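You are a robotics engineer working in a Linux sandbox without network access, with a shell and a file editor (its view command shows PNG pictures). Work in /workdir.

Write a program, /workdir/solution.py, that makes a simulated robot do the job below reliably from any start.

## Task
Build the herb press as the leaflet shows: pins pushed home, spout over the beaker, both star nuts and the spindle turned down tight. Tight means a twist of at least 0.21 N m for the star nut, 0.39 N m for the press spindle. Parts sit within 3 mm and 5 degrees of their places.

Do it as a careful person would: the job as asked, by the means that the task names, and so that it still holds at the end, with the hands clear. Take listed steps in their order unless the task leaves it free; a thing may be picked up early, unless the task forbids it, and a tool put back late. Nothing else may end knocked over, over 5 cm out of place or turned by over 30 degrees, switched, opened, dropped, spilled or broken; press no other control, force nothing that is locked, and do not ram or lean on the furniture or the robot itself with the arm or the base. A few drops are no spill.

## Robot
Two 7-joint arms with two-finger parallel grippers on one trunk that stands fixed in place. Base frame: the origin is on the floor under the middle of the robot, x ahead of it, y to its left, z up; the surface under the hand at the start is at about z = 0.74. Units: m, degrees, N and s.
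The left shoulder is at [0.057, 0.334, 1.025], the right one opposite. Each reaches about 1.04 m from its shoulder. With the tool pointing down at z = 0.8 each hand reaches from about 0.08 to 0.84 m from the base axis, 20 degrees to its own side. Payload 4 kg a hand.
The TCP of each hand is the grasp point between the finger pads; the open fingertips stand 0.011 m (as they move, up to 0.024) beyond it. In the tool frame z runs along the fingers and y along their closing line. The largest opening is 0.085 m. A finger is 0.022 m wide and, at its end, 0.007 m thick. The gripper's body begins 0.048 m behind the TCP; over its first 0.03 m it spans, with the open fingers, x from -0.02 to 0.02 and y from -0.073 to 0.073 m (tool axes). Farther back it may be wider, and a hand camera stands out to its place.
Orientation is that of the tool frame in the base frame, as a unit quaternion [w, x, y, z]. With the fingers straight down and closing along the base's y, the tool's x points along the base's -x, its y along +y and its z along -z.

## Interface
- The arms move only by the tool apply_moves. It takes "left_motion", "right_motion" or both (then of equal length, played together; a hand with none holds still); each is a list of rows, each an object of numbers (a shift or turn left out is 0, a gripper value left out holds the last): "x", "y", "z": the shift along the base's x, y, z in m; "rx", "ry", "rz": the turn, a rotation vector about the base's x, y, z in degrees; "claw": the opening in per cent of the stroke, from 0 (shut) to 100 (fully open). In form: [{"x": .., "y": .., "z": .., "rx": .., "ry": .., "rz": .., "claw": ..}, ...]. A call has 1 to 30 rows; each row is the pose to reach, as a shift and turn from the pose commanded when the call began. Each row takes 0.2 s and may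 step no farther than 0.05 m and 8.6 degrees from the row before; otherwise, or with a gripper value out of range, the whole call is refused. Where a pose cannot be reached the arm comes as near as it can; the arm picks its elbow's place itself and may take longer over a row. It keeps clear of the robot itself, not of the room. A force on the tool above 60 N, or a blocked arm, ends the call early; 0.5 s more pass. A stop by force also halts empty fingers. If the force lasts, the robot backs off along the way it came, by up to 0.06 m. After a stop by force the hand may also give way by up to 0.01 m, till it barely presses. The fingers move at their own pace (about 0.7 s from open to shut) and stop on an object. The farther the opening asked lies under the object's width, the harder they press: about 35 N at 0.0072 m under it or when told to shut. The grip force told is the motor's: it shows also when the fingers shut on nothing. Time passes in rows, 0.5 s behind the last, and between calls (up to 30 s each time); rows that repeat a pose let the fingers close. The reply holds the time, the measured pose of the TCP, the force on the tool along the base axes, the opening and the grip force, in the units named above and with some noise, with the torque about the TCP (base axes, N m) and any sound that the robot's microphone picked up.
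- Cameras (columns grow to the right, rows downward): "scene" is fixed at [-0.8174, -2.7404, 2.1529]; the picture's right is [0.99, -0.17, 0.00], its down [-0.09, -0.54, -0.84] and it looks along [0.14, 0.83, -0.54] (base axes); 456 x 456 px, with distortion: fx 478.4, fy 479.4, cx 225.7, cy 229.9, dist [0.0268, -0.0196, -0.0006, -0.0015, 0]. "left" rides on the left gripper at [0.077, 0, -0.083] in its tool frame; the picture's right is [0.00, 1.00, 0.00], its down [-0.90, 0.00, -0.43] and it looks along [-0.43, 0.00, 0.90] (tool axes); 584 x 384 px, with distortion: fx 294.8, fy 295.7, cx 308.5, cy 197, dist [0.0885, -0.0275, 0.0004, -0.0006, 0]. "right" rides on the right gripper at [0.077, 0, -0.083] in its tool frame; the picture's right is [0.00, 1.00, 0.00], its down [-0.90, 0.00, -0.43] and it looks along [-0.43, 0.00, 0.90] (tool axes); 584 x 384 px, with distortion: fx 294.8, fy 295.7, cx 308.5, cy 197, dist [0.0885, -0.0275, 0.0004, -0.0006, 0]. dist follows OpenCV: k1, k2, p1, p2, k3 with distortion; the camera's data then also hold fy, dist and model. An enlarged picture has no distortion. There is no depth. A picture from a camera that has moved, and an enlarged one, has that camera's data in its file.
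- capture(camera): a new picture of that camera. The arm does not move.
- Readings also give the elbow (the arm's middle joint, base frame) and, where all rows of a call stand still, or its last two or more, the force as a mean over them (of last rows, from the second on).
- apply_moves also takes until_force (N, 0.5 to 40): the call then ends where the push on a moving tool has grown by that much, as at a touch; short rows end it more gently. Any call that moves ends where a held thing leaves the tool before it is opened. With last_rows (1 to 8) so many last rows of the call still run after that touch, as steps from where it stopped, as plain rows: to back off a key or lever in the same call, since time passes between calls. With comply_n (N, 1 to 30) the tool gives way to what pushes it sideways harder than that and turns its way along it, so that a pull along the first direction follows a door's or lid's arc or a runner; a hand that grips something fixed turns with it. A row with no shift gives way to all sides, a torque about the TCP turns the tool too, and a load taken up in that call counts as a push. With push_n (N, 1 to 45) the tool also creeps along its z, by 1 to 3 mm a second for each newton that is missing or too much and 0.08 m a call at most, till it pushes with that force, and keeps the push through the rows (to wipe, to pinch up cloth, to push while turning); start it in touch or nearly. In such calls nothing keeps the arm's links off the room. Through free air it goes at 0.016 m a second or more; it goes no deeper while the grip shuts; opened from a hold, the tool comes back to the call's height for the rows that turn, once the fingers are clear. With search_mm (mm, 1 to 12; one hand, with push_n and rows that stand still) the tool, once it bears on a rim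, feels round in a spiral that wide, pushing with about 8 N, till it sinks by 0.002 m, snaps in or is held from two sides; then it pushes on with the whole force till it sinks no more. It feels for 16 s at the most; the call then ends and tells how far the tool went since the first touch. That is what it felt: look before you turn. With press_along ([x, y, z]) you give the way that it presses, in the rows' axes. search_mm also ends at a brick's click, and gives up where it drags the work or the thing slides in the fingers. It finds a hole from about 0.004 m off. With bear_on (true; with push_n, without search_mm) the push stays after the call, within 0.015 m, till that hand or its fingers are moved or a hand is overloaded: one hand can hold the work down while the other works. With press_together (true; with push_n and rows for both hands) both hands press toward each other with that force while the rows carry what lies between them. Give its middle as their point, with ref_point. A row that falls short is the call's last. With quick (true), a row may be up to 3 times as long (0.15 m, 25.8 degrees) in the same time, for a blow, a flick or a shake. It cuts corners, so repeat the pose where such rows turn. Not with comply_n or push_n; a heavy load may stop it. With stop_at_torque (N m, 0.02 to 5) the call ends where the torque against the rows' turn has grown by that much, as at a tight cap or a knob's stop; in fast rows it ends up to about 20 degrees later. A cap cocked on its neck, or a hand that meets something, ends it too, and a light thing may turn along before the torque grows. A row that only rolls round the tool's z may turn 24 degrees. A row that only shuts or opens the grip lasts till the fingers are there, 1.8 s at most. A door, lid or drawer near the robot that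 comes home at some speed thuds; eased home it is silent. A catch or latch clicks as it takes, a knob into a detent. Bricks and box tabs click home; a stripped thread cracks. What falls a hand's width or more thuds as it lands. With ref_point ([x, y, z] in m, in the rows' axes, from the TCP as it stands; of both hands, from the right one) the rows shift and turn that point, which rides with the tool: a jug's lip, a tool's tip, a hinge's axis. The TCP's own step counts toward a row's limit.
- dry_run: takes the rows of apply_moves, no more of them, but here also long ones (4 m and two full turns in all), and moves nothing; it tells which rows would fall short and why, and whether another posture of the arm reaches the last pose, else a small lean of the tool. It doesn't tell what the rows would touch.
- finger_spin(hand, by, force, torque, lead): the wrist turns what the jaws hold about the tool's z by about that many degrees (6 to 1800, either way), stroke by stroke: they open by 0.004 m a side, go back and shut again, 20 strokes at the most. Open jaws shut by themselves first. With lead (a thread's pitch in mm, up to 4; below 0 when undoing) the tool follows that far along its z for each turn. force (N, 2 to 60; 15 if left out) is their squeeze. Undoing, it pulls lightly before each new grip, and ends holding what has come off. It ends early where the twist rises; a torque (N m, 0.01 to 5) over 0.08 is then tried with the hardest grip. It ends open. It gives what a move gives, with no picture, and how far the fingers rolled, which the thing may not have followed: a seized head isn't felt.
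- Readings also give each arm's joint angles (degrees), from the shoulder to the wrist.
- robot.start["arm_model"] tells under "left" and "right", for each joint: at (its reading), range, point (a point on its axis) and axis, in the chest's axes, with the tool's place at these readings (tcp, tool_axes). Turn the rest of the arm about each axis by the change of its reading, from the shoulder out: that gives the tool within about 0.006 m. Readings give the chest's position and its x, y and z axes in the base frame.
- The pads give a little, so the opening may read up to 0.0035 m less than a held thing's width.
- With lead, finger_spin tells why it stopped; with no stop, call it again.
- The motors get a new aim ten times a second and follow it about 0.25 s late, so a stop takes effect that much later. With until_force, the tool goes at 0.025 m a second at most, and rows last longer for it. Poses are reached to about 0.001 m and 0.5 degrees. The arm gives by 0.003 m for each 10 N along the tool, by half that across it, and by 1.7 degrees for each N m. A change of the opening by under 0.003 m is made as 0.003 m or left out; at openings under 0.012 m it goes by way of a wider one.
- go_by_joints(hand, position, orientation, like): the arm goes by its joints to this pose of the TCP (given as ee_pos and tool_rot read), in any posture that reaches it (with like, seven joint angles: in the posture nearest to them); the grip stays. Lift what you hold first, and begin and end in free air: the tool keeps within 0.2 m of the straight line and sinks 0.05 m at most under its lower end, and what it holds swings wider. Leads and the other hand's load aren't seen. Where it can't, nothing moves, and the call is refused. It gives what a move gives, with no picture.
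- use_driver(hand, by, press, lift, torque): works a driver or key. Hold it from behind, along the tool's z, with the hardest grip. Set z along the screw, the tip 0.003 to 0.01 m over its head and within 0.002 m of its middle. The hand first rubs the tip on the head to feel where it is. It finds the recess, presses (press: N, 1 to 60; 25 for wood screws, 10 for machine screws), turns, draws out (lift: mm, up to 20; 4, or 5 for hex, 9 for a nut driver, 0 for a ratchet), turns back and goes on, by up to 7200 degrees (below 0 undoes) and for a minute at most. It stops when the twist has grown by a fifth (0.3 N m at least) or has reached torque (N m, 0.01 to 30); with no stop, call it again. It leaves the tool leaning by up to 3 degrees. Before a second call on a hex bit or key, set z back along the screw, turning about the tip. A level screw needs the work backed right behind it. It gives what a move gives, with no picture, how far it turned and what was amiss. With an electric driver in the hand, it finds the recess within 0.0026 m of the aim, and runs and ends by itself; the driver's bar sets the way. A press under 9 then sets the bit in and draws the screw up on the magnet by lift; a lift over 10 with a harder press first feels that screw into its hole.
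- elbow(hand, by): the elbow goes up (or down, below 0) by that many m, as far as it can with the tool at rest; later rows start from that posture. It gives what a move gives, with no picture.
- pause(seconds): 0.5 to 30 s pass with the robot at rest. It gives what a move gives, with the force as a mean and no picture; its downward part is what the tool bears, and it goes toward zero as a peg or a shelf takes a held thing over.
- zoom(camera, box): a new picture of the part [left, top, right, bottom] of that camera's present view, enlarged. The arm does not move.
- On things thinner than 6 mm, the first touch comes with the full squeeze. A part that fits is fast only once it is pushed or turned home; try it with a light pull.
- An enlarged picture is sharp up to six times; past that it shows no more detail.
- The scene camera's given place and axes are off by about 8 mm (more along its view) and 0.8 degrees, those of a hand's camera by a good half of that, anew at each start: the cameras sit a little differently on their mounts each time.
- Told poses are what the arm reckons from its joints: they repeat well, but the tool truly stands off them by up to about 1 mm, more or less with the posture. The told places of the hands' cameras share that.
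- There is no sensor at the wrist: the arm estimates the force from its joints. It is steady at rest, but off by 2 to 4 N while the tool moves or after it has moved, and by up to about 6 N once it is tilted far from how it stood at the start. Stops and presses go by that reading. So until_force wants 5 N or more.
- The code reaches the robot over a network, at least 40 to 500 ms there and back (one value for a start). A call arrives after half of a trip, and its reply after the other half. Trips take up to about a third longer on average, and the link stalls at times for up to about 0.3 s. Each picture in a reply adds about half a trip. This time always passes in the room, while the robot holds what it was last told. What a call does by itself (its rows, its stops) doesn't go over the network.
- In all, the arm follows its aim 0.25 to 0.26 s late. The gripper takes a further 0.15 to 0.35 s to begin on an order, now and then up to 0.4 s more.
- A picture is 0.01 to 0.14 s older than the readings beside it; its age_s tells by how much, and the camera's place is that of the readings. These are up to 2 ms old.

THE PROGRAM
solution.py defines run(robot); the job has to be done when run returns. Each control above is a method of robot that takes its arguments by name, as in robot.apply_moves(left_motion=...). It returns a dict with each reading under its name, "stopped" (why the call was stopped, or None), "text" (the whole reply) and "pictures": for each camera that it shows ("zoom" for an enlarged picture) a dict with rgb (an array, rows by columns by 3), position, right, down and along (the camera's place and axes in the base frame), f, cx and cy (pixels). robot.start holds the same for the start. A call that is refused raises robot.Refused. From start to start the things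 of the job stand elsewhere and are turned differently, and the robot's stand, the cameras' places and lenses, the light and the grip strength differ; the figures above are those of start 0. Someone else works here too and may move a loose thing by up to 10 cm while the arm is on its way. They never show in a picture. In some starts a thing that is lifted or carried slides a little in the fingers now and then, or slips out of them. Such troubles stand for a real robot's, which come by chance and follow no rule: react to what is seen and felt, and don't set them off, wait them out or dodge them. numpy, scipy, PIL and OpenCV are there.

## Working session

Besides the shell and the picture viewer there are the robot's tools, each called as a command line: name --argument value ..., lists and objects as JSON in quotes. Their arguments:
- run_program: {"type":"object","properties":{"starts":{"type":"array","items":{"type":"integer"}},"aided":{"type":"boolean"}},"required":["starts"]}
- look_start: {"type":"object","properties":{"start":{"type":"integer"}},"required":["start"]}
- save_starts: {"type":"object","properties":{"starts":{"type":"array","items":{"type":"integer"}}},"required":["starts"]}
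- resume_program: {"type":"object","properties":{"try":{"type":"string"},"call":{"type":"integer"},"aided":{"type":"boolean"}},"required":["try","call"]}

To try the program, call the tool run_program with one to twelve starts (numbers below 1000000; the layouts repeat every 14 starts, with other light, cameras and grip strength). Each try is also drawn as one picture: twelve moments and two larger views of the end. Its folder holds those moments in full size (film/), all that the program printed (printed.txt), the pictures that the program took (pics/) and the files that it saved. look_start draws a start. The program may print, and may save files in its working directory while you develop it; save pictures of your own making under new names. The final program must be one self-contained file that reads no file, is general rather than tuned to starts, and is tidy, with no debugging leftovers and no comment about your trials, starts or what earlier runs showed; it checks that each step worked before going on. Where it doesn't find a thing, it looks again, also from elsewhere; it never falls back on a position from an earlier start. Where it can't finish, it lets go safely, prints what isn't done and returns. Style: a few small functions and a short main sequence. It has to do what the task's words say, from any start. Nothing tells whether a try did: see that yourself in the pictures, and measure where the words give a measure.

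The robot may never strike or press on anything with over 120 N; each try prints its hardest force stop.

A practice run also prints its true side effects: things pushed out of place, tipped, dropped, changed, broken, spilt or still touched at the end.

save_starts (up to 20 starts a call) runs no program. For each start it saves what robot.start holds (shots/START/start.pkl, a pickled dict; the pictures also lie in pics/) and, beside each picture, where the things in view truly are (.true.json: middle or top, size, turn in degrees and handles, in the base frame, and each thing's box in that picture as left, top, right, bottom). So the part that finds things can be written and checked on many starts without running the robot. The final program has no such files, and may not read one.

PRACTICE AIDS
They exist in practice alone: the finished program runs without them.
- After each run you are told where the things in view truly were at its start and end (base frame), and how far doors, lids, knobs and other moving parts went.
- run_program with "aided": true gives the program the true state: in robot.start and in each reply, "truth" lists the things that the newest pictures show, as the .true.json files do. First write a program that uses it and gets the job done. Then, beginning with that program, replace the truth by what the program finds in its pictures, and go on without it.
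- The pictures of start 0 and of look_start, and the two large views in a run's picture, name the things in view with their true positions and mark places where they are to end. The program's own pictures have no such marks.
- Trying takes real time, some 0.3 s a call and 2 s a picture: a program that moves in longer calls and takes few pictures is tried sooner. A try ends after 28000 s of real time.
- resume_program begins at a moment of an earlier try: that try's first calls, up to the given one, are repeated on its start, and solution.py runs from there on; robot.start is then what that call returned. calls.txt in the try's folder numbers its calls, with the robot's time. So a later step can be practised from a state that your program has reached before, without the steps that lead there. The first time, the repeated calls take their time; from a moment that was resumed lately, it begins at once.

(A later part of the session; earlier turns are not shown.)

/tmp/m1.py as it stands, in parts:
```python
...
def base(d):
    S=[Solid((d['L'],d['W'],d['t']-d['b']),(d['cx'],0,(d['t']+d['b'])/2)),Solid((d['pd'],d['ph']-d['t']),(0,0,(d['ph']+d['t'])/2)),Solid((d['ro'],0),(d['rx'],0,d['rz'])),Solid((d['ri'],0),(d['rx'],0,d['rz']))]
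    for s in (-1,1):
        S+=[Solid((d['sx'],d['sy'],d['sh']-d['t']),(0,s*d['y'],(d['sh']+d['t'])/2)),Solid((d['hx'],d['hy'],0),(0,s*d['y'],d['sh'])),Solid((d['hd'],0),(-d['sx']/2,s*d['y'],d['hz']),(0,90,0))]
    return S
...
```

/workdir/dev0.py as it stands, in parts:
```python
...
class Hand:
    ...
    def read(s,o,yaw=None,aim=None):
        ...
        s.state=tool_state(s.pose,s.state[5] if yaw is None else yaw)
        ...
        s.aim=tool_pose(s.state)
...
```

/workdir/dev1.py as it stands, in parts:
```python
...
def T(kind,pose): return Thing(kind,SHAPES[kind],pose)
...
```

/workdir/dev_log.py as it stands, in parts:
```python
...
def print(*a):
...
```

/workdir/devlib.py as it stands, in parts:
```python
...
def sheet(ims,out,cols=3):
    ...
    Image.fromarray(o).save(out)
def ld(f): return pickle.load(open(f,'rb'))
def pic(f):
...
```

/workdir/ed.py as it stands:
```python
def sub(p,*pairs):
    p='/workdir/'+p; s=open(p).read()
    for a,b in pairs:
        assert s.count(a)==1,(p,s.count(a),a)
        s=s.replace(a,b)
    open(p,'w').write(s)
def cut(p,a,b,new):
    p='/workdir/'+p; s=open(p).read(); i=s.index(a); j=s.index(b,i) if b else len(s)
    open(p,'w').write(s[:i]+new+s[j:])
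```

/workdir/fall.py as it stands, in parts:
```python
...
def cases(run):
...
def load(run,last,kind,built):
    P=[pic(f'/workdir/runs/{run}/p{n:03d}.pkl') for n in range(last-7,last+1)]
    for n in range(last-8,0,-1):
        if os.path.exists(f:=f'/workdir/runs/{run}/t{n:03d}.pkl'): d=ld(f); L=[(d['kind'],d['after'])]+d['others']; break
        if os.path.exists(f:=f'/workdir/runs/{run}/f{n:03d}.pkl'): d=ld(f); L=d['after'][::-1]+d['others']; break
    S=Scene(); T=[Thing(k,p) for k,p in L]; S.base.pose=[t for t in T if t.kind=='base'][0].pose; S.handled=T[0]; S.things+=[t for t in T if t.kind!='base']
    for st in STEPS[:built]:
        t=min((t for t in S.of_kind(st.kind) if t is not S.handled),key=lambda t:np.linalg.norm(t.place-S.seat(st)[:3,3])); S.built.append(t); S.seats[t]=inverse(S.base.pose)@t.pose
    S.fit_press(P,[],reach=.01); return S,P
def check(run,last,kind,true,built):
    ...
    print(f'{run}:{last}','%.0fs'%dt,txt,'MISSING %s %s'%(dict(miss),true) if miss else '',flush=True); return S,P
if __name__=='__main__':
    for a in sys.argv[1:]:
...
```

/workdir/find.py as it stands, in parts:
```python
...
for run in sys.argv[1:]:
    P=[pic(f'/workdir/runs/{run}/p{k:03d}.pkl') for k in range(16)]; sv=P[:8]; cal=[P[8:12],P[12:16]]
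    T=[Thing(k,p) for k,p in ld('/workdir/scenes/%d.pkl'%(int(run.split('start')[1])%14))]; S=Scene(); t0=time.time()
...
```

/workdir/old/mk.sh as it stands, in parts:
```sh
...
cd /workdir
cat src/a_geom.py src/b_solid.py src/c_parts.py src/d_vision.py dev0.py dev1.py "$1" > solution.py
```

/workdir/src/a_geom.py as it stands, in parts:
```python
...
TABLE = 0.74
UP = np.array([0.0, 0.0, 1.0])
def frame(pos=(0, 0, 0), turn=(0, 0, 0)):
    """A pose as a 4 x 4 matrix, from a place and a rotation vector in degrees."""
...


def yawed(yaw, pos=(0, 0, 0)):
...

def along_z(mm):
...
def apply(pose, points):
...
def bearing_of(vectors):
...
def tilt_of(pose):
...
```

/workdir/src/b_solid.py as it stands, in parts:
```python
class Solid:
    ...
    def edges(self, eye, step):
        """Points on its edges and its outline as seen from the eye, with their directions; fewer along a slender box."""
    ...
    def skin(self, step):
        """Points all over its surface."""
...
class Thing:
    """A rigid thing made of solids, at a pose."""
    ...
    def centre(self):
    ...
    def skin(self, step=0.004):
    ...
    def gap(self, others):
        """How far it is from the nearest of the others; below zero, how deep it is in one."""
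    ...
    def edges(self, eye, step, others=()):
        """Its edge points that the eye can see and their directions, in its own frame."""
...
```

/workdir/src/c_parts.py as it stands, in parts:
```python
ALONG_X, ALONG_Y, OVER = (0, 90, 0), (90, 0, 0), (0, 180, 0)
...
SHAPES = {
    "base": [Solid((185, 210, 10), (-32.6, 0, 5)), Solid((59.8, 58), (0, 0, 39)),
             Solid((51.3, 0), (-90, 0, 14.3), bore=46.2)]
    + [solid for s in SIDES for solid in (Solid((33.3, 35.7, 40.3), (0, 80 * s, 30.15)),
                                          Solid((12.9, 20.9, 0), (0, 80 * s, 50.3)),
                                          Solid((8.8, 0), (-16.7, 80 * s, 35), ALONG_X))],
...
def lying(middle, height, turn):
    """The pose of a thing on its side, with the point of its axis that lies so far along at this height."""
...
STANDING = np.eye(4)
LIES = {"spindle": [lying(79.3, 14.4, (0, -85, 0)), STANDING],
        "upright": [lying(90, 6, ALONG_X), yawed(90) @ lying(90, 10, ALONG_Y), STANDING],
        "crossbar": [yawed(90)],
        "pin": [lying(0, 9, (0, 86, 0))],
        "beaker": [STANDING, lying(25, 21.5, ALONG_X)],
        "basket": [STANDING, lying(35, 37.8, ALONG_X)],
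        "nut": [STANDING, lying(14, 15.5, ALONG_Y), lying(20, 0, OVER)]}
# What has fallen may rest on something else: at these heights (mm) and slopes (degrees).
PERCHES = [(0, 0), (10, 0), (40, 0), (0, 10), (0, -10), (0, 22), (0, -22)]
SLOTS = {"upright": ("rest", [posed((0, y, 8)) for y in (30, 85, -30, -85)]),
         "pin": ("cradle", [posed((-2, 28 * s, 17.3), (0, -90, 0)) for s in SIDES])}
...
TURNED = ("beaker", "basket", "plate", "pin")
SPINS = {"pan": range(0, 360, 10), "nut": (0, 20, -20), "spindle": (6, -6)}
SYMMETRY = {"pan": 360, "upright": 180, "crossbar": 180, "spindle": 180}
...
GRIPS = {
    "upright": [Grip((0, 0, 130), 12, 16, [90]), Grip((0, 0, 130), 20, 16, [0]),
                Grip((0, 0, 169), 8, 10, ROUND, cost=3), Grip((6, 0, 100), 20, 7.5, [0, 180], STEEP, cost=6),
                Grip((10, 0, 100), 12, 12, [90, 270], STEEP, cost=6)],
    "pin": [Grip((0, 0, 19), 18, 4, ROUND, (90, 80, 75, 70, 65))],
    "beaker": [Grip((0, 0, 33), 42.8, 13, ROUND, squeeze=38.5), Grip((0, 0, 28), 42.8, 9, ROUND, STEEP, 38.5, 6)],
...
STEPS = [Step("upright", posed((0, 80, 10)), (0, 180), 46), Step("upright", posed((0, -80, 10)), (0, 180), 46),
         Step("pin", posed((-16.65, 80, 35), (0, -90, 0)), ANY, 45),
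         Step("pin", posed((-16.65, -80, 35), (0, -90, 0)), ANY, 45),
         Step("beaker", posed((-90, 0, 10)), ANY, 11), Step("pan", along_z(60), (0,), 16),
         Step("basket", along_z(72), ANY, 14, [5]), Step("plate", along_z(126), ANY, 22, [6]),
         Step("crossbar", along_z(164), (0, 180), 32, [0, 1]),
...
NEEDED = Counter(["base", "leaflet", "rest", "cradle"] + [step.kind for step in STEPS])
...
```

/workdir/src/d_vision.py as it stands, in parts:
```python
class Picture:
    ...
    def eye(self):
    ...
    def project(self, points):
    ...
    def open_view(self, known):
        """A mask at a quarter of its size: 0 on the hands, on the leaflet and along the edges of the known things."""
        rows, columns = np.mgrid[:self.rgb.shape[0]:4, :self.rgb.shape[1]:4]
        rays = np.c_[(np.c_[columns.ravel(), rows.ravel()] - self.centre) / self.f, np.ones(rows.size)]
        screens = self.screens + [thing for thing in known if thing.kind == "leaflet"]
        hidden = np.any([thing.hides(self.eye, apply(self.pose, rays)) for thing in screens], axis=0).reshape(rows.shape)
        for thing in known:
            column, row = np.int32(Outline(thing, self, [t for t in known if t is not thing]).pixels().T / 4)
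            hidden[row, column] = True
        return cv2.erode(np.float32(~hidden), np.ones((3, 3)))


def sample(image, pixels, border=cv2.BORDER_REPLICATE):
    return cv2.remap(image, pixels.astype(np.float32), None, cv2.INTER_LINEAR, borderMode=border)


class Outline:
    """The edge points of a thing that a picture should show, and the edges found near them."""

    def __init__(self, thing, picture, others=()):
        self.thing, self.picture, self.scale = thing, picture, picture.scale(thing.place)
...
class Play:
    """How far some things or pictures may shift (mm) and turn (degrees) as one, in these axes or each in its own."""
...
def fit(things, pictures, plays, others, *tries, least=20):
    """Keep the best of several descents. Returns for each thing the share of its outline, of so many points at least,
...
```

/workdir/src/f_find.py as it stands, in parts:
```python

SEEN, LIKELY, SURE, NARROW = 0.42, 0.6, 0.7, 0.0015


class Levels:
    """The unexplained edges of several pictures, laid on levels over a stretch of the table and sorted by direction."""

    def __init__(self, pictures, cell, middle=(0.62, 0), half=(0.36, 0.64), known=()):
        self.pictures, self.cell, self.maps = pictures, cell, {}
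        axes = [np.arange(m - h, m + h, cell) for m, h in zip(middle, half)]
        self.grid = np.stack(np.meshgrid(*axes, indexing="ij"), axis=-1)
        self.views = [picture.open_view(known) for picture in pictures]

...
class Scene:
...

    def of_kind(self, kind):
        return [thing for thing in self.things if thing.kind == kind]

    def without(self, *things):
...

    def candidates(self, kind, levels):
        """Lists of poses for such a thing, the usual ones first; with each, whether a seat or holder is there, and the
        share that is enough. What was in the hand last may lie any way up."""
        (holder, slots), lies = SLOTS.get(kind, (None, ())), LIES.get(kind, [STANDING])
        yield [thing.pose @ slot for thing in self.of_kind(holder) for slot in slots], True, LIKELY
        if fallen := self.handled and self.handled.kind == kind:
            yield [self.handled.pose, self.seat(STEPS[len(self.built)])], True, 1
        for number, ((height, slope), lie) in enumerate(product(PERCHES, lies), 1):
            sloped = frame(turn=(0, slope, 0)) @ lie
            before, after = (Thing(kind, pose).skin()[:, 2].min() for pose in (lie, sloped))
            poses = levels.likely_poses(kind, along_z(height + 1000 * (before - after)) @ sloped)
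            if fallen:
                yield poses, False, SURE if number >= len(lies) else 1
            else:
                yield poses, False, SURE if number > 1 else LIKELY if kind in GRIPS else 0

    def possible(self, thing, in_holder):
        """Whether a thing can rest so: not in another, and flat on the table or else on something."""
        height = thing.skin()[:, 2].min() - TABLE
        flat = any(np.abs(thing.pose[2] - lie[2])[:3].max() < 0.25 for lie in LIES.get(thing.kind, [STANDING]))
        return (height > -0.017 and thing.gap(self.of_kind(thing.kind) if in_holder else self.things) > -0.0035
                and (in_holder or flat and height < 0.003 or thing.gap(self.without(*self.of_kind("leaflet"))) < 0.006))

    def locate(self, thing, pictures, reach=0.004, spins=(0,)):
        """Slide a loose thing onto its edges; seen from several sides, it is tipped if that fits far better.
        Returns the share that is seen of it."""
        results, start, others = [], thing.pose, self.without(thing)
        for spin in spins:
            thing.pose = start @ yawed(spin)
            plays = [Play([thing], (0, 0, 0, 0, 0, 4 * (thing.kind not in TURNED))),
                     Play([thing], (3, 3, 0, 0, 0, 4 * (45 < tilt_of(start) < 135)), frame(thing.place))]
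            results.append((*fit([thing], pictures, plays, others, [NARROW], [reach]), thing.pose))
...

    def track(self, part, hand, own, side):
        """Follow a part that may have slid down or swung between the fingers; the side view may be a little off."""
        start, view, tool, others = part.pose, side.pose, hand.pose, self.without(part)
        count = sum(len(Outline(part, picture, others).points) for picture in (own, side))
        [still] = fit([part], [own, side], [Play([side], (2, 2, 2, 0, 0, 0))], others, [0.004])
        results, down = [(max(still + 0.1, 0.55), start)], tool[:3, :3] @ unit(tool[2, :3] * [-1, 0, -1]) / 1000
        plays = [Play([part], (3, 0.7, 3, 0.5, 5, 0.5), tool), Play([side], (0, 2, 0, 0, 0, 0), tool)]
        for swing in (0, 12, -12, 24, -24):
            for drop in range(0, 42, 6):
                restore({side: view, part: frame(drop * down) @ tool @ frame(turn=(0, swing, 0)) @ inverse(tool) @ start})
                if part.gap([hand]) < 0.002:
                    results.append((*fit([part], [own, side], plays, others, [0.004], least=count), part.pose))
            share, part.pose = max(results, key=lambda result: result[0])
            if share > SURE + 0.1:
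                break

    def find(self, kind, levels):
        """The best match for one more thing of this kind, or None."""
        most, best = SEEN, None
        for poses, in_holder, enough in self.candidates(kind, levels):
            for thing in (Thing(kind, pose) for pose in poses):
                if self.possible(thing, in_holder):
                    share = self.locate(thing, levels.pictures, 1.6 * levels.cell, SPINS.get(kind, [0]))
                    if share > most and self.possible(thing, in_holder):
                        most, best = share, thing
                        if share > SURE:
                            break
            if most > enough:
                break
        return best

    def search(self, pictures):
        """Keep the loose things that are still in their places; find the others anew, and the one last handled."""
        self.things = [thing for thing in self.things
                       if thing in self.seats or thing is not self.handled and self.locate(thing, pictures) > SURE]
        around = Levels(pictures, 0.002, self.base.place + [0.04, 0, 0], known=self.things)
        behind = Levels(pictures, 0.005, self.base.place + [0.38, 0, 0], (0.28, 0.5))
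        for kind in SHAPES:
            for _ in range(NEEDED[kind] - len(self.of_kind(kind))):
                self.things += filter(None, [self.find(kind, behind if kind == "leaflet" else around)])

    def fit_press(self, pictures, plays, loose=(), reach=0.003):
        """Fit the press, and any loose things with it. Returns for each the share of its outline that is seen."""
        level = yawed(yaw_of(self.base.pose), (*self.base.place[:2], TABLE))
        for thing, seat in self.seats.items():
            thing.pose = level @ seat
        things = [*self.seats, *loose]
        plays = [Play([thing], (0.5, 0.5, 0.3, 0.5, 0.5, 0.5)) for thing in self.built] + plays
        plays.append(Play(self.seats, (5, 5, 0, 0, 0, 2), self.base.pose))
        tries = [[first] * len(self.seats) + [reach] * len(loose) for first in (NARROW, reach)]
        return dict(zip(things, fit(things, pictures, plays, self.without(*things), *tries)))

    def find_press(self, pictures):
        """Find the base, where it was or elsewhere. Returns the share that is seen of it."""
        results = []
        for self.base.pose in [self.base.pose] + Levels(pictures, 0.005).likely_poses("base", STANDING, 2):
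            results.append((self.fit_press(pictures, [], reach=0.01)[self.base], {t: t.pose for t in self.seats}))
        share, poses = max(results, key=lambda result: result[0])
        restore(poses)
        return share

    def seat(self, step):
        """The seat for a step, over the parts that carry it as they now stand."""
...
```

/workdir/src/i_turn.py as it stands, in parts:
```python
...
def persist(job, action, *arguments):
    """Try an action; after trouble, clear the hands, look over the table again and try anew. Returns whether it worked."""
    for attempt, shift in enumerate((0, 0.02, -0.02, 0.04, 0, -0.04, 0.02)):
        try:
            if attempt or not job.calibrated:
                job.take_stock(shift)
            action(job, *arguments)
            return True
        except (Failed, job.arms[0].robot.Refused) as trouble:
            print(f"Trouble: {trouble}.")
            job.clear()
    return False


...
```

```bash
cd /workdir && cat > /tmp/d.py <<'E'
exec(open('/workdir/fall.py').read().split("if __name__")[0])
def changes(self,before):
    corners=apply(frame((*self.eye[:2],TABLE)),[(x,y,0) for x in (-.1,.1) for y in (-.1,.1)])
    warp=cv2.getPerspectiveTransform(*np.float32([before.project(corners),self.project(corners)]))
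    old=cv2.warpPerspective(before.lab,warp,self.rgb.shape[1::-1],borderMode=cv2.BORDER_REPLICATE)
    new=self.lab-cv2.blur(self.lab-old,(41,41))*0-np.median(self.lab-old,axis=(0,1))
    k=np.ones((5,5)); d=new-np.clip(new,cv2.erode(old,k),cv2.dilate(old,k))
    return np.linalg.norm(d,axis=2),np.median(self.lab-old,axis=(0,1))
ims=[]
for run,last,ks in (('039_start9',124,(1,4,5)),('039_start6',28,(0,1,4)),('039_start1',268,(0,3,4))):
    for k in ks:
        a=pic(f'runs/{run}/p{k:03d}.pkl'); b=pic(f'runs/{run}/p{last-7+k:03d}.pkl'); a.pose=a.tool@b.d['mount']
        d,m=changes(b,a); print(m); ims.append(np.uint8(np.dstack([np.clip(d*25,0,255)]*3)*.8+b.rgb*.2))
sheet(ims,'v/a.png',3)
E
python3 /tmp/d.py
```

```text
[5.45 0.19 2.86]
[-0.55  0.15 -0.11]
[-0.3   0.12  0.03]
[-1.72  0.04 -0.77]
[ 2.82 -0.13  1.25]
[-0.12 -0.02  0.18]
[-0.58  0.12 -0.25]
[0.49 0.18 0.39]
[0.85 0.09 0.58]
```

View /workdir/v/a.png

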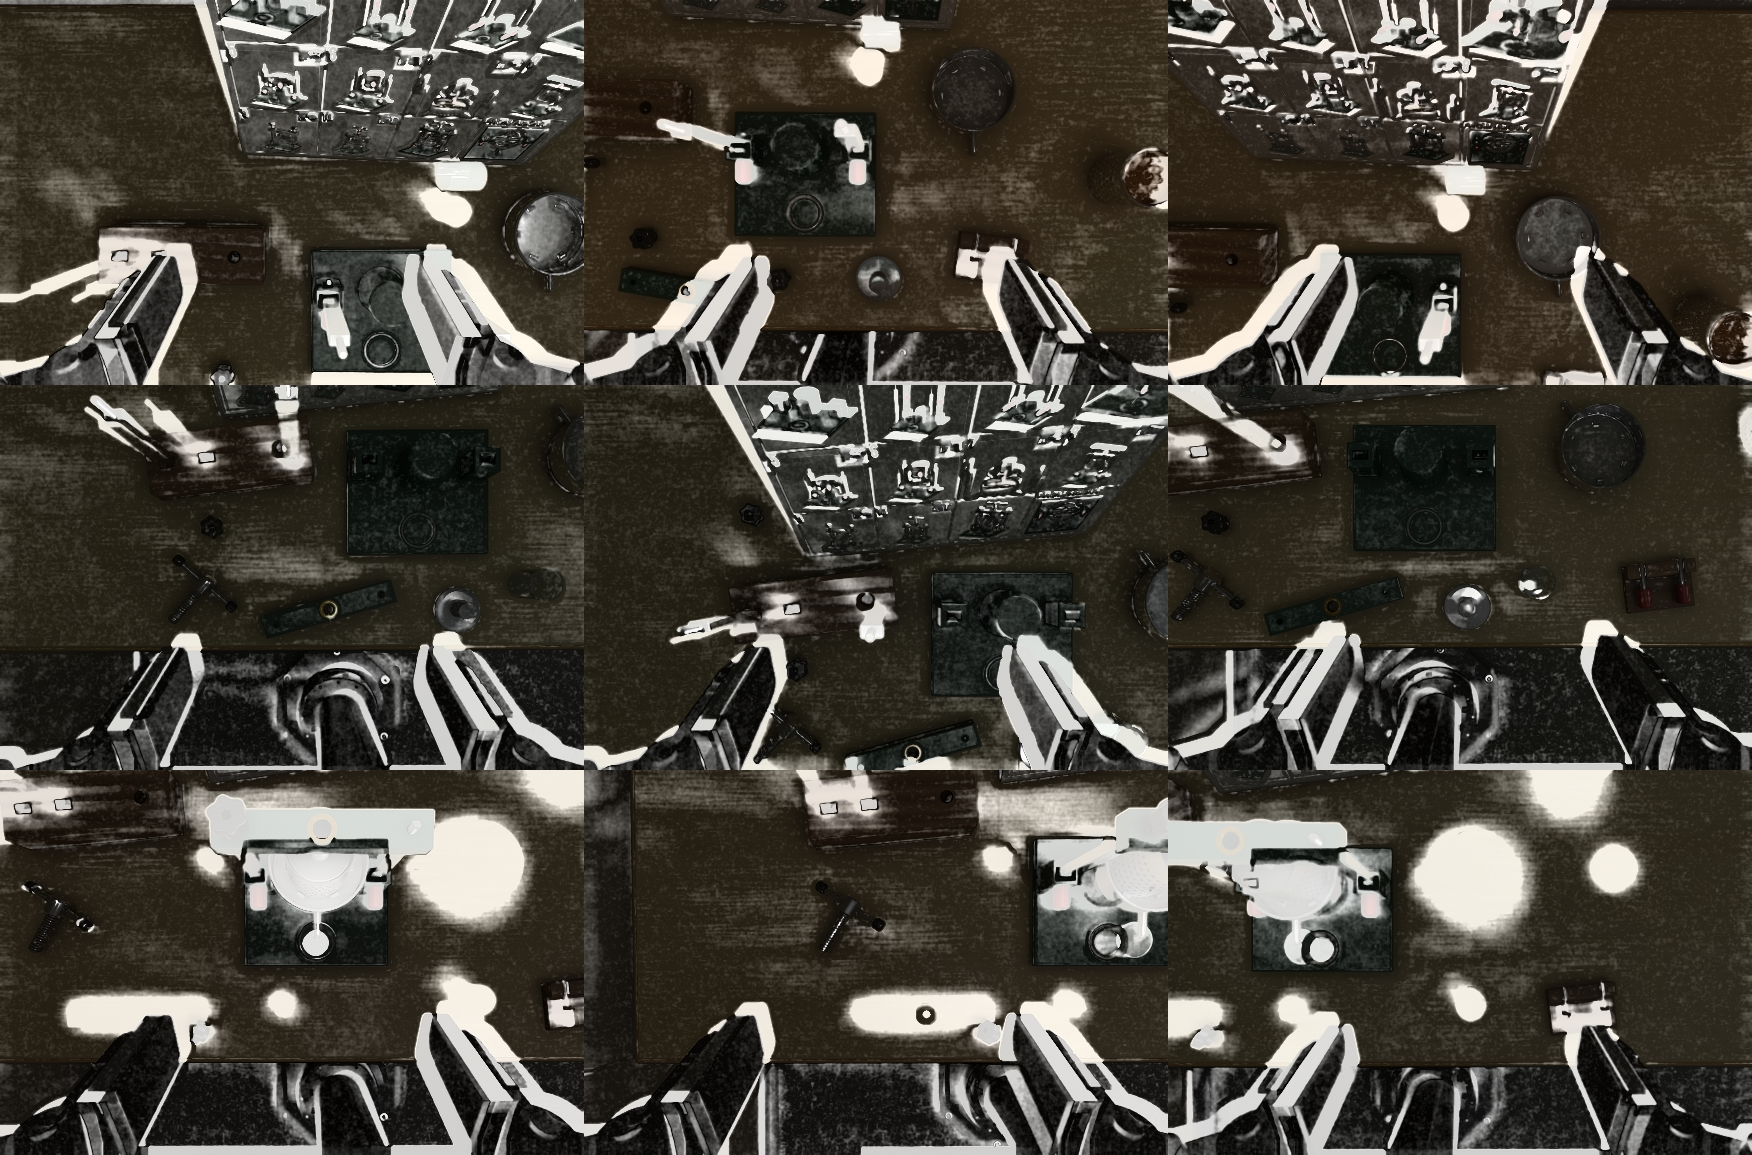

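```bash
cd /workdir && cp -r src old/src_ctx9b && cat > /tmp/e2.py <<'E'
from ed import *
sub('src/c_parts.py',
('''"nut": [STANDING, lying(14, 15.5, ALONG_Y), lying(20, 0, OVER)]}
# What has fallen may rest on something else: at these heights (mm) and slopes (degrees).
PERCHES = [(0, 0), (10, 0), (40, 0), (0, 10), (0, -10), (0, 22), (0, -22)]
''','''"nut": [STANDING, lying(14, 15.5, ALONG_Y), lying(20, 0, OVER), lying(0, 10, (0, 65, 0))]}
'''))
sub('src/d_vision.py',
('''        return cv2.erode(np.float32(~hidden), np.ones((3, 3)))
''','''        return cv2.erode(np.float32(~hidden), np.ones((3, 3)))

    def changes(self, earlier):
        """A mask that is 1 where it differs from an earlier picture that was taken near by."""
        corners = [(self.eye[0] + x, self.eye[1] + y, TABLE) for x in (-0.1, 0.1) for y in (-0.1, 0.1)]
        warp = cv2.getPerspectiveTransform(*np.float32([earlier.project(corners), self.project(corners)]))
        old = cv2.warpPerspective(earlier.lab, warp, self.rgb.shape[1::-1], borderMode=cv2.BORDER_REPLICATE)
        new, near = self.lab - np.median(self.lab - old, axis=(0, 1)), np.ones((5, 5))
        change = np.linalg.norm(new - np.clip(new, cv2.erode(old, near), cv2.dilate(old, near)), axis=2)
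        return cv2.dilate(np.float32(change > 7), np.ones((7, 7)))
'''))
cut('src/f_find.py','class Levels:','    def of_kind(','''def tumbles(kind, heights):
    """Poses of a part that is tipped in every way, with its lowest point at these heights (mm)."""
    spins = (0, 90) if SYMMETRY.get(kind) == 180 else [0]
    tipped = [Thing(kind, frame(turn=(0, tilt, 0)) @ yawed(spin)) for tilt in range(0, 181, 12) for spin in spins]
    poses = [frame(-np.r_[part.centre[:2], part.skin()[:, 2].min()]) @ part.pose for part in tipped]
    return [along_z(height) @ pose for height in heights for pose in poses]


class Levels:
    """The edges in several pictures that are neither known nor in the earlier pictures, laid on levels over a stretch
    of the table and sorted by direction."""

    def __init__(self, pictures, cell, middle=(0.62, 0), half=(0.36, 0.64), known=(), earlier=()):
        self.pictures, self.cell, self.maps = pictures, cell, {}
        axes = [np.arange(m - h, m + h, cell) for m, h in zip(middle, half)]
        self.grid = np.stack(np.meshgrid(*axes, indexing="ij"), axis=-1)
        self.views = [picture.open_view(known) for picture in pictures]
        self.news = [picture.changes(old) for picture, old in zip(pictures, earlier)] or [np.ones((2, 2))] * len(pictures)

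    def level(self, height):
        if height not in self.maps:
            points = np.dstack([self.grid, np.full(self.grid.shape[:2], TABLE + height)])
            total, seen = 0, 0.5
            for picture, view, new in zip(self.pictures, self.views, self.news):
                pixels = picture.project(points)
                image = cv2.GaussianBlur(sample(picture.lab, pixels), (0, 0), 0.7)
                dx, dy = np.gradient(image, axis=(0, 1))
                cosine, sine, energy = ((a * b).sum(axis=2) for a, b in ((dx + dy, dx - dy), (dx, 2 * dy), (dx, dx)))
                energy += (dy * dy).sum(axis=2)
                shown = sample(view, pixels / 4, cv2.BORDER_CONSTANT)
                scale = shown * sample(new, pixels) / (energy + cv2.blur(energy, (7, 7)) + 2)
                total, seen = total + np.array([cosine, sine]) * scale, seen + shown
            doubled = np.arange(8) * np.pi / 4
            along = -np.tensordot(np.c_[np.cos(doubled), np.sin(doubled)], total / seen, 1)
            self.maps[height] = np.uint8(np.clip(along, 0, 1) * 255)
        return self.maps[height]

    def peaks(self, kind, lie):
        """The poses at which a thing that lies this way fits the edges best, each with its score."""
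        points, ways = Thing(kind, lie).edges(50 * UP, 0.002)
        points, ways = apply(lie, points), ways @ lie[:3, :3].T
        usable = np.flatnonzero((np.hypot(*ways.T[:2]) > 0.3) & (points[:, 2] < (0.23 if kind in GRIPS else 0.1)))
        chosen = usable[np.linspace(0, len(usable) - 1, POINTS).astype(int)]
        points, ways = points[chosen], ways[chosen]
        maps = [self.level(round(z / 0.004) * 0.004) for z in points[:, 2]]
        best, yaws = np.zeros(self.grid.shape[:2], np.uint16), np.zeros(self.grid.shape[:2])
        for yaw in np.arange(0, 360, np.degrees(1.5 * self.cell / np.hypot(*points.T[:2]).max())):
            shifts = np.rint(apply(yawed(yaw), points)[:, :2] / self.cell).astype(int) @ [best.shape[1], 1]
            sorts = np.rint((bearing_of(ways) + yaw) / 22.5).astype(int) % 8
            score = np.zeros_like(best)
            for level, sort, shift in zip(maps, sorts, shifts):
                score += np.roll(level[sort], -shift)
            yaws[score > best] = yaw
            best = np.maximum(best, score)
        peaks = np.argwhere((best == ndimage.maximum_filter(best, 9)) & (best > best.max() / 3))
        return [(best[i, j], yawed(yaws[i, j], (*self.grid[i, j], TABLE)) @ lie) for i, j in peaks]

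    def likely_poses(self, kind, lies):
        """The best poses for a thing that lies in one of these ways, the likeliest first."""
        peaks = sorted((peak for lie in lies for peak in self.peaks(kind, lie)), key=lambda peak: peak[0], reverse=True)
        return [pose for _, pose in peaks[:60]]


class Scene:
    """The things on the table. Those that make up the press have their seats on the base."""

    def __init__(self):
        self.base = Thing("base", np.eye(4))
        self.things, self.seats, self.built, self.handled = [self.base], {self.base: np.eye(4)}, [], None
        self.first_pictures, self.first_things = [], []

''')
cut('src/f_find.py','    def candidates(','    def track(','''    def candidates(self, kind, levels):
        """Lists of poses for such a thing, the usual ones first. With each: whether a holder or seat may be there,
        whether the thing may be tipped, and the share that is then enough."""
        holder, slots = SLOTS.get(kind, (None, ()))
        places = [thing.pose @ slot for thing in self.of_kind(holder) for slot in slots]
        may_have_fallen = self.first_things and kind in GRIPS
        yield places + [thing.pose for thing in self.first_things if thing.kind == kind], True, False, SURE
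        yield levels.likely_poses(kind, LIES.get(kind, [STANDING])), False, False, 1 if may_have_fallen else 0
        if may_have_fallen:
            if self.handled and self.handled.kind == kind:
                yield [self.handled.pose, self.seat(STEPS[len(self.built)])], True, True, 1
            for heights in ((0, 10), range(20, 190, 10)):
                yield levels.likely_poses(kind, tumbles(kind, heights)), False, True, LIKELY

    def possible(self, thing, in_holder, doubt):
        """Whether a thing can rest so: on the table or on something, and not inside either."""
        gaps = thing.skin()[:, 2].min() - TABLE, thing.gap(self.of_kind(thing.kind) if in_holder else self.things)
        return -doubt < min(gaps) and (in_holder or min(gaps) < 1.5 * doubt)

    def locate(self, thing, pictures, reach=0.004, spins=(0,), tipped=False):
        """Slide a loose thing onto its edges; one that may be tipped moves freely. Returns the share that is seen of it."""
        results, start, others = [], thing.pose, self.without(thing)
        spread = [4] * 6 if tipped else (3, 3, 0, 0, 0, 4 * (45 < tilt_of(start) < 135))
        for spin in spins:
            thing.pose = start @ yawed(spin)
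            plays = [Play([thing], (0, 0, 0, 0, 0, 4 * (thing.kind not in TURNED))), Play([thing], spread, frame(thing.centre))]
            results.append((*fit([thing], pictures, plays, others, [NARROW], [reach]), thing.pose))
        share, thing.pose = max(results, key=lambda result: result[0])
        return share

''')
cut('src/f_find.py','    def find(self','    def fit_press(','''    def find(self, kind, levels):
        """The best match for one more thing of this kind, or None."""
        most, best = SEEN, None
        for poses, in_holder, tipped, enough in self.candidates(kind, levels):
            things = (Thing(kind, pose) for pose in poses)
            for thing in islice((thing for thing in things if self.possible(thing, in_holder, 0.008 if tipped else 0.004)), 6):
                share = self.locate(thing, levels.pictures, 1.6 * levels.cell, SPINS.get(kind, [0]), tipped) - 0.05 * tipped
                if share > most and self.possible(thing, in_holder, 0.004):
                    most, best = share, thing
            if most > enough:
                break
        return best

    def search(self, pictures):
        """Keep the loose things that are still in their places; find the others anew, and the one last handled."""
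        self.things = [thing for thing in self.things
                       if thing in self.seats or thing is not self.handled and self.locate(thing, pictures) > LIKELY]
        around = Levels(pictures, CELL, self.base.place + [0.04, 0, 0], known=self.things, earlier=self.first_pictures)
        behind = Levels(pictures, 0.005, self.base.place + [0.38, 0, 0], (0.28, 0.5))
        for kind in SHAPES:
            for _ in range(NEEDED[kind] - len(self.of_kind(kind))):
                self.things += filter(None, [self.find(kind, behind if kind == "leaflet" else around)])
        if not self.first_things and len(self.things) == NEEDED.total():
            self.first_pictures, self.first_things = pictures, [Thing(thing.kind, thing.pose) for thing in self.things]

''')
sub('src/f_find.py',('likely_poses("base", STANDING, 2):','likely_poses("base", [STANDING])[:2]:'),
('SEEN, LIKELY, SURE, NARROW = 0.42, 0.6, 0.7, 0.0015\n','SEEN, LIKELY, SURE, NARROW = 0.42, 0.6, 0.7, 0.0015\nCELL, POINTS = 0.003, 80\n'),
('NEEDED.total()','sum(NEEDED.values())'))
sub('src/i_turn.py',('(0, 0.02, -0.02, 0.04, 0, -0.04, 0.02)','(0, 0, 0.02, -0.02, 0.04, 0, -0.04)'))
sub('fall.py',("    S.fit_press(P,[],reach=.01); return S,P","""    S.fit_press(P,[],reach=.01); S.first_pictures=[pic(f'/workdir/runs/{run}/p{n:03d}.pkl') for n in range(8)]
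    for a,b in zip(S.first_pictures,P): a.pose=a.tool@b.d['mount']
    d=ld(sorted(glob.glob(f'/workdir/runs/{run}/f*.pkl'))[0]); S.first_things=[Thing(k,p) for k,p in d['before']+d['others']]; return S,P"""))
E
python3 /tmp/e2.py && ./mk.sh dev_log.py && time ./par.sh fall.py 039_start1 039_start4 039_start6 039_start9
```

```text
1446 solution.py
039_start1:26 6s  upright [693 442 838] t0 s0.86 err 1/0 
039_start1:50 29s  upright [539 250 746] t90 s0.88 err 1/0 nut [632 243 750] t0 s0.89 
039_start1:74 11s  pin [473   1 753] t95 s0.79 err 2/6 
039_start1:98 11s  pin [ 492 -207  749] t86 s0.85 err 1/4 
039_start1:122 11s  beaker [ 428 -104  767] t0 s0.79 err 2/0 
039_start1:144 162s  pan [ 632 -106  757] t0 s0.78 err 1/0 
039_start1:170 13s  basket [ 677 -180  775] t0 s0.82 err 1/0 
039_start1:194 4s  plate [ 630 -338  756] t0 s0.89 err 1/0 
039_start1:218 23s  crossbar [463 240 754] t23 s0.94 err 0/1 
039_start1:242 13s  nut [416 166 750] t179 s0.88 err 1/0 
039_start1:268 14s  nut [377 270 754] t65 s0.88 err 0/0 
039_start6:28 91s  upright [669 137 838] t0 s0.47 err 37/0 BAD [(649, 308, 838, 0), (651, 135, 870, 0)] 
039_start4:28 6s  upright [601 382 838] t0 s0.85 err 2/0 
039_start4:43 21s  upright [547 213 830] t0 s0.86 err 1/0 
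039_start4:79 21s  upright [455 188 753] t84 s0.89 err 2/0 
039_start4:125 11s  pin [ 433 -122  749] t86 s0.84 err 2/4 
039_start4:147 5s  pin [ 418 -380  757] t90 s0.91 err 1/0 
039_start4:171 4s  beaker [ 317 -334  767] t0 s0.80 err 2/0 
039_start4:199 306s  MISSING {'pan': 1} [(469, 49, 819, 6)]
039_start9:26 6s  upright [605 318 838] t0 s0.83 err 1/0 
039_start9:48 6s  upright [607 373 838] t0 s0.85 err 0/0 
039_start9:74 11s  pin [276 135 749] t86 s0.64 err 192/5 BAD [(393, -303, 757, 90), (439, 33, 760, 91)] 
039_start9:100 11s  pin [ 439 -207  749] t86 s0.85 err 1/4 
039_start9:124 11s  beaker [ 718 -110  761] t90 s0.76 err 1/0 
real	7m12.231s
user	13m42.690s
sys	0m3.144s
```

```bash
cd /workdir && cat > /tmp/d.py <<'E'
exec(open('/workdir/fall.py').read().split("if __name__")[0])
ims=[]
for run,last,lies in (('039_start9',74,[along_z(10)@LIES['pin'][0],LIES['pin'][0]]),('039_start6',28,[along_z(40),along_z(40)@yawed(90)]),('039_start4',199,[along_z(60),along_z(50)@frame(turn=(0,12,0))])):
    c=[c for c in cases(run) if c[1]==last][0]; S,P=load(run,last,c[2],c[4]); S.things.remove(S.handled); kind=c[2]; print(c)
    L=Levels(P,CELL,S.base.place+[.04,0,0],known=S.things,earlier=S.first_pictures)
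    for lie in lies:
      for sc,p in sorted(L.peaks(kind,lie),key=lambda p:-int(p[0]))[:3]:
        t=Thing(kind,p); c0=(t.centre*1000).round(); g=t.gap(S.things); s=S.locate(t,P,.0048,[0],True); print('  %.2f'%(sc/255/POINTS),c0,(t.centre*1000).round(),round(tilt_of(p)),round(tilt_of(t.pose)),'%.1f %.1f'%(g*1000,t.gap(S.things)*1000),'%.2f'%s,[len(Outline(t,q,S.things).points) for q in P])
    ims+=[np.uint8(P[k].rgb*(.25+.75*cv2.resize(L.views[k],(584,384))*L.news[k])[...,None]) for k in (0,1,4)]
sheet(ims,'v/a.png',3)
E
python3 /tmp/d.py
```

```text
('039_start9', 74, 'pin', [(393, -303, 757, 90), (439, 33, 760, 91)], 2)
  0.21 [434.  33. 759.] [438.  34. 760.] 86 87 0.3 1.7 0.80 [61, 54, 15, 61, 54, 51, 0, 0]
  0.19 [255. 101. 759.] [257. 102. 757.] 86 88 20.0 20.0 0.42 [61, 0, 0, 0, 0, 0, 0, 0]
  0.18 [255. 560. 759.] [252. 559. 760.] 86 87 20.0 20.0 0.50 [11, 0, 0, 61, 0, 0, 0, 0]
  0.18 [618. 365. 749.] [618. 365. 749.] 86 86 -18.6 -18.6 0.00 [0, 0, 0, 0, 0, 0, 0, 0]
  0.18 [633. 377. 749.] [634. 376. 748.] 86 86 -18.6 -17.7 0.83 [0, 0, 16, 9, 0, 0, 0, 0]
  0.18 [276. 134. 749.] [276. 135. 748.] 86 87 20.0 20.0 0.65 [52, 0, 0, 0, 0, 0, 0, 0]Traceback (most recent call last):
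  File "/tmp/d.py", line 9, in <module>
    ims+=[np.uint8(P[k].rgb*(.25+.75*cv2.resize(L.views[k],(584,384))*L.news[k])[...,None]) for k in (0,1,4)]
                                 ~~~~~~~~~~~~~~~~~~~~~~~~~~~~~~~~~~~~^~~~~~~~~~
ValueError: operands could not be broadcast together with shapes (384,584) (385,584) 
```

View /workdir/v/a.png

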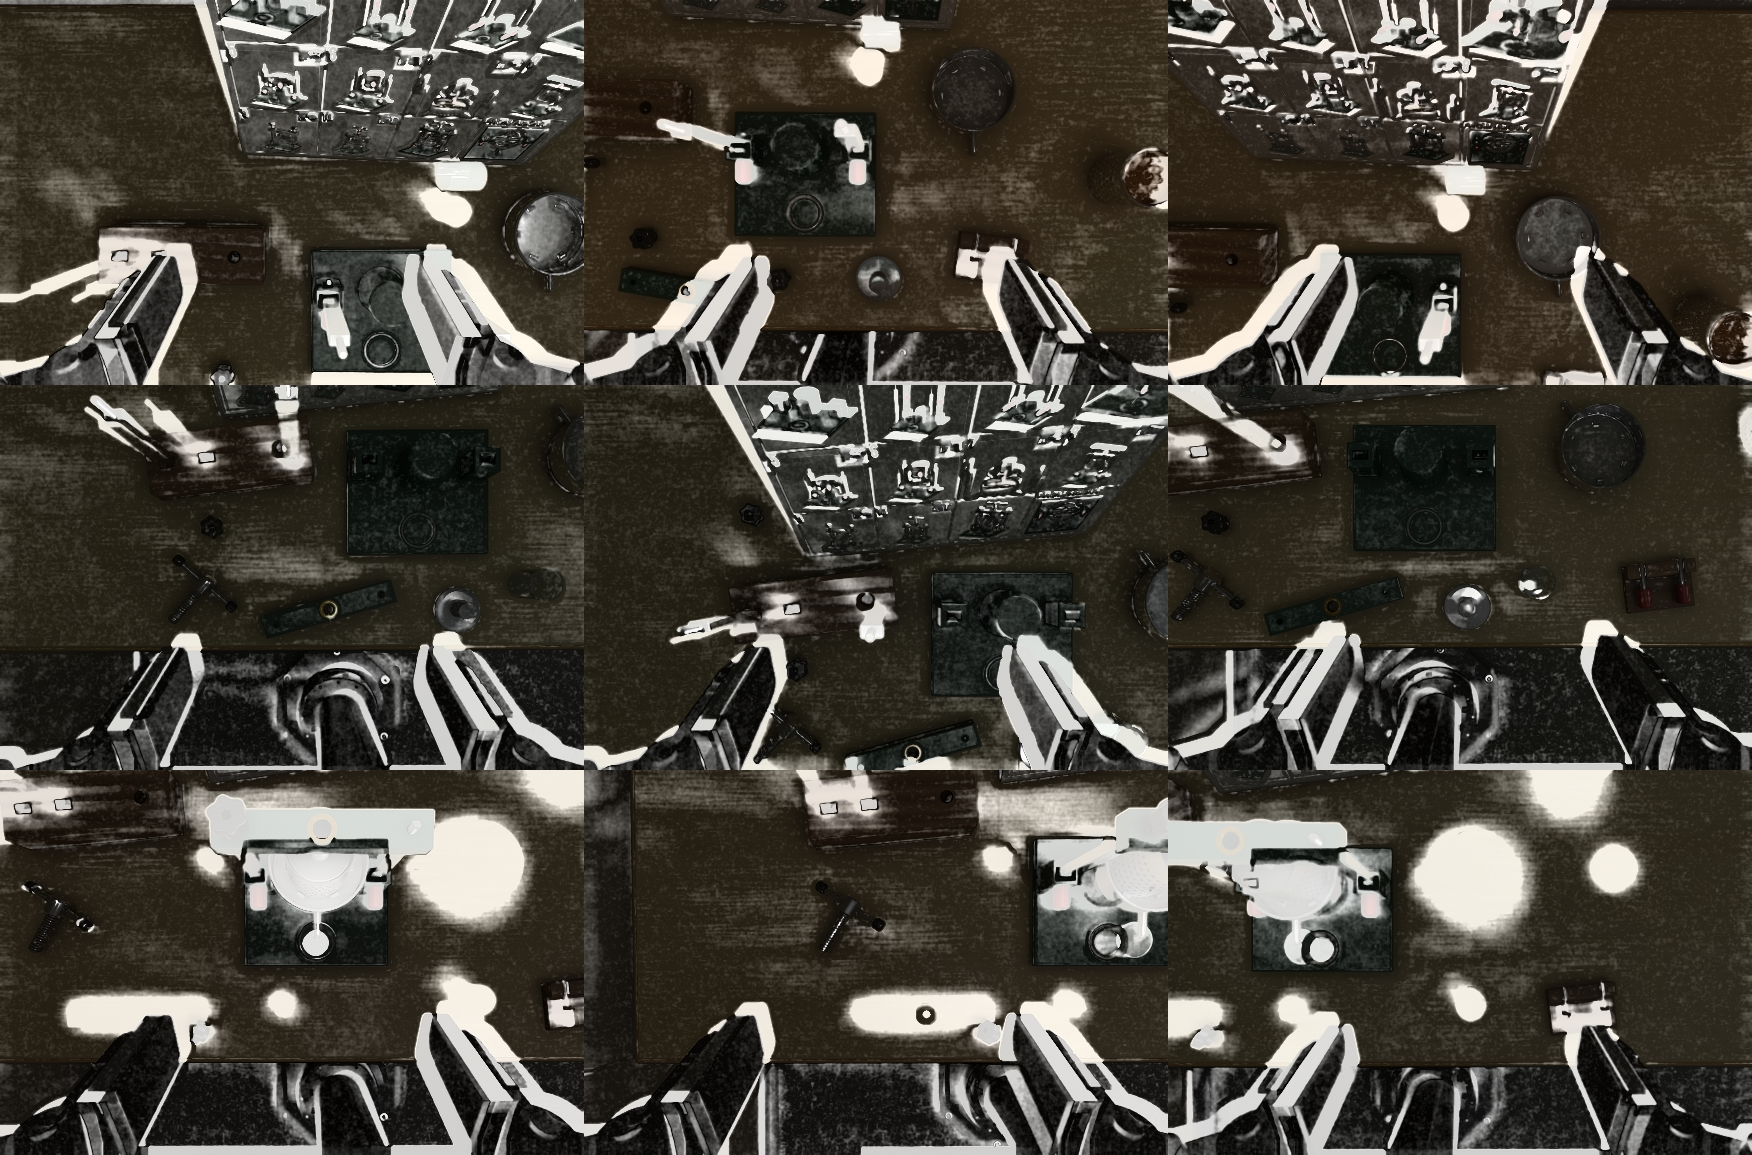

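```bash
cd /workdir && python3 - <<'E'
from ed import *
sub('src/f_find.py',('total, seen = 0, 0.5','total, seen = 0, 2'))
E
sed -i 's/cv2.resize(L.views\[k\],(584,384))/cv2.resize(L.views[k],P[k].rgb.shape[1::-1])/' /tmp/d.py; python3 /tmp/d.py
```

```text
('039_start9', 74, 'pin', [(393, -303, 757, 90), (439, 33, 760, 91)], 2)
  0.14 [434.  36. 759.] [438.  34. 759.] 86 84 0.3 0.9 0.76 [60, 54, 9, 61, 48, 51, 0, 0]
  0.13 [629. 359. 759.] [629. 359. 759.] 86 86 -19.9 -19.9 0.00 [0, 0, 0, 0, 0, 0, 0, 0]
  0.12 [615. 335. 759.] [615. 335. 759.] 86 86 -20.0 -20.0 0.00 [0, 0, 0, 0, 0, 0, 0, 0]
  0.14 [618. 365. 749.] [618. 365. 749.] 86 86 -18.6 -18.6 0.00 [0, 0, 0, 0, 0, 0, 0, 0]
  0.12 [434.  36. 749.] [437.  35. 757.] 86 83 -4.9 -0.9 0.73 [58, 54, 7, 59, 52, 50, 0, 0]
  0.09 [591. 371. 749.] [590. 372. 748.] 86 85 -19.7 -19.8 0.54 [18, 0, 5, 16, 0, 0, 0, 0]
('039_start6', 28, 'upright', [(649, 308, 838, 0), (651, 135, 870, 0)], 0)
  0.16 [659. 251. 870.] [659. 253. 869.] 0 1 0.0 -0.9 0.49 [49, 84, 83, 48, 24, 22, 0, 0]
  0.10 [650. 134. 870.] [650. 134. 870.] 0 0 0.0 -0.1 0.78 [61, 65, 40, 45, 57, 72, 0, 0]
  0.05 [359.  56. 870.] [358.  56. 870.] 0 0 20.0 20.0 0.34 [93, 0, 0, 30, 0, 0, 0, 0]
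  0.15 [659. 251. 870.] [659. 253. 869.] 0 1 0.0 -1.3 0.49 [49, 84, 83, 48, 24, 24, 0, 0]
  0.10 [650. 134. 870.] [650. 134. 870.] 0 0 0.0 -0.0 0.78 [60, 63, 40, 44, 57, 72, 0, 0]
  0.05 [359.  56. 870.] [357.  56. 870.] 0 0 20.0 20.0 0.34 [93, 0, 0, 30, 0, 0, 0, 0]
('039_start4', 199, 'pan', [(469, 49, 819, 6)], 5)
  0.14 [469.  50. 817.] [469.  50. 820.] 0 5 -8.0 -0.9 0.83 [328, 161, 2, 147, 377, 31, 0, 0]
  0.13 [500.  62. 810.] [499.  64. 814.] 12 14 -12.3 -9.7 0.46 [370, 180, 12, 146, 351, 62, 0, 0]
```

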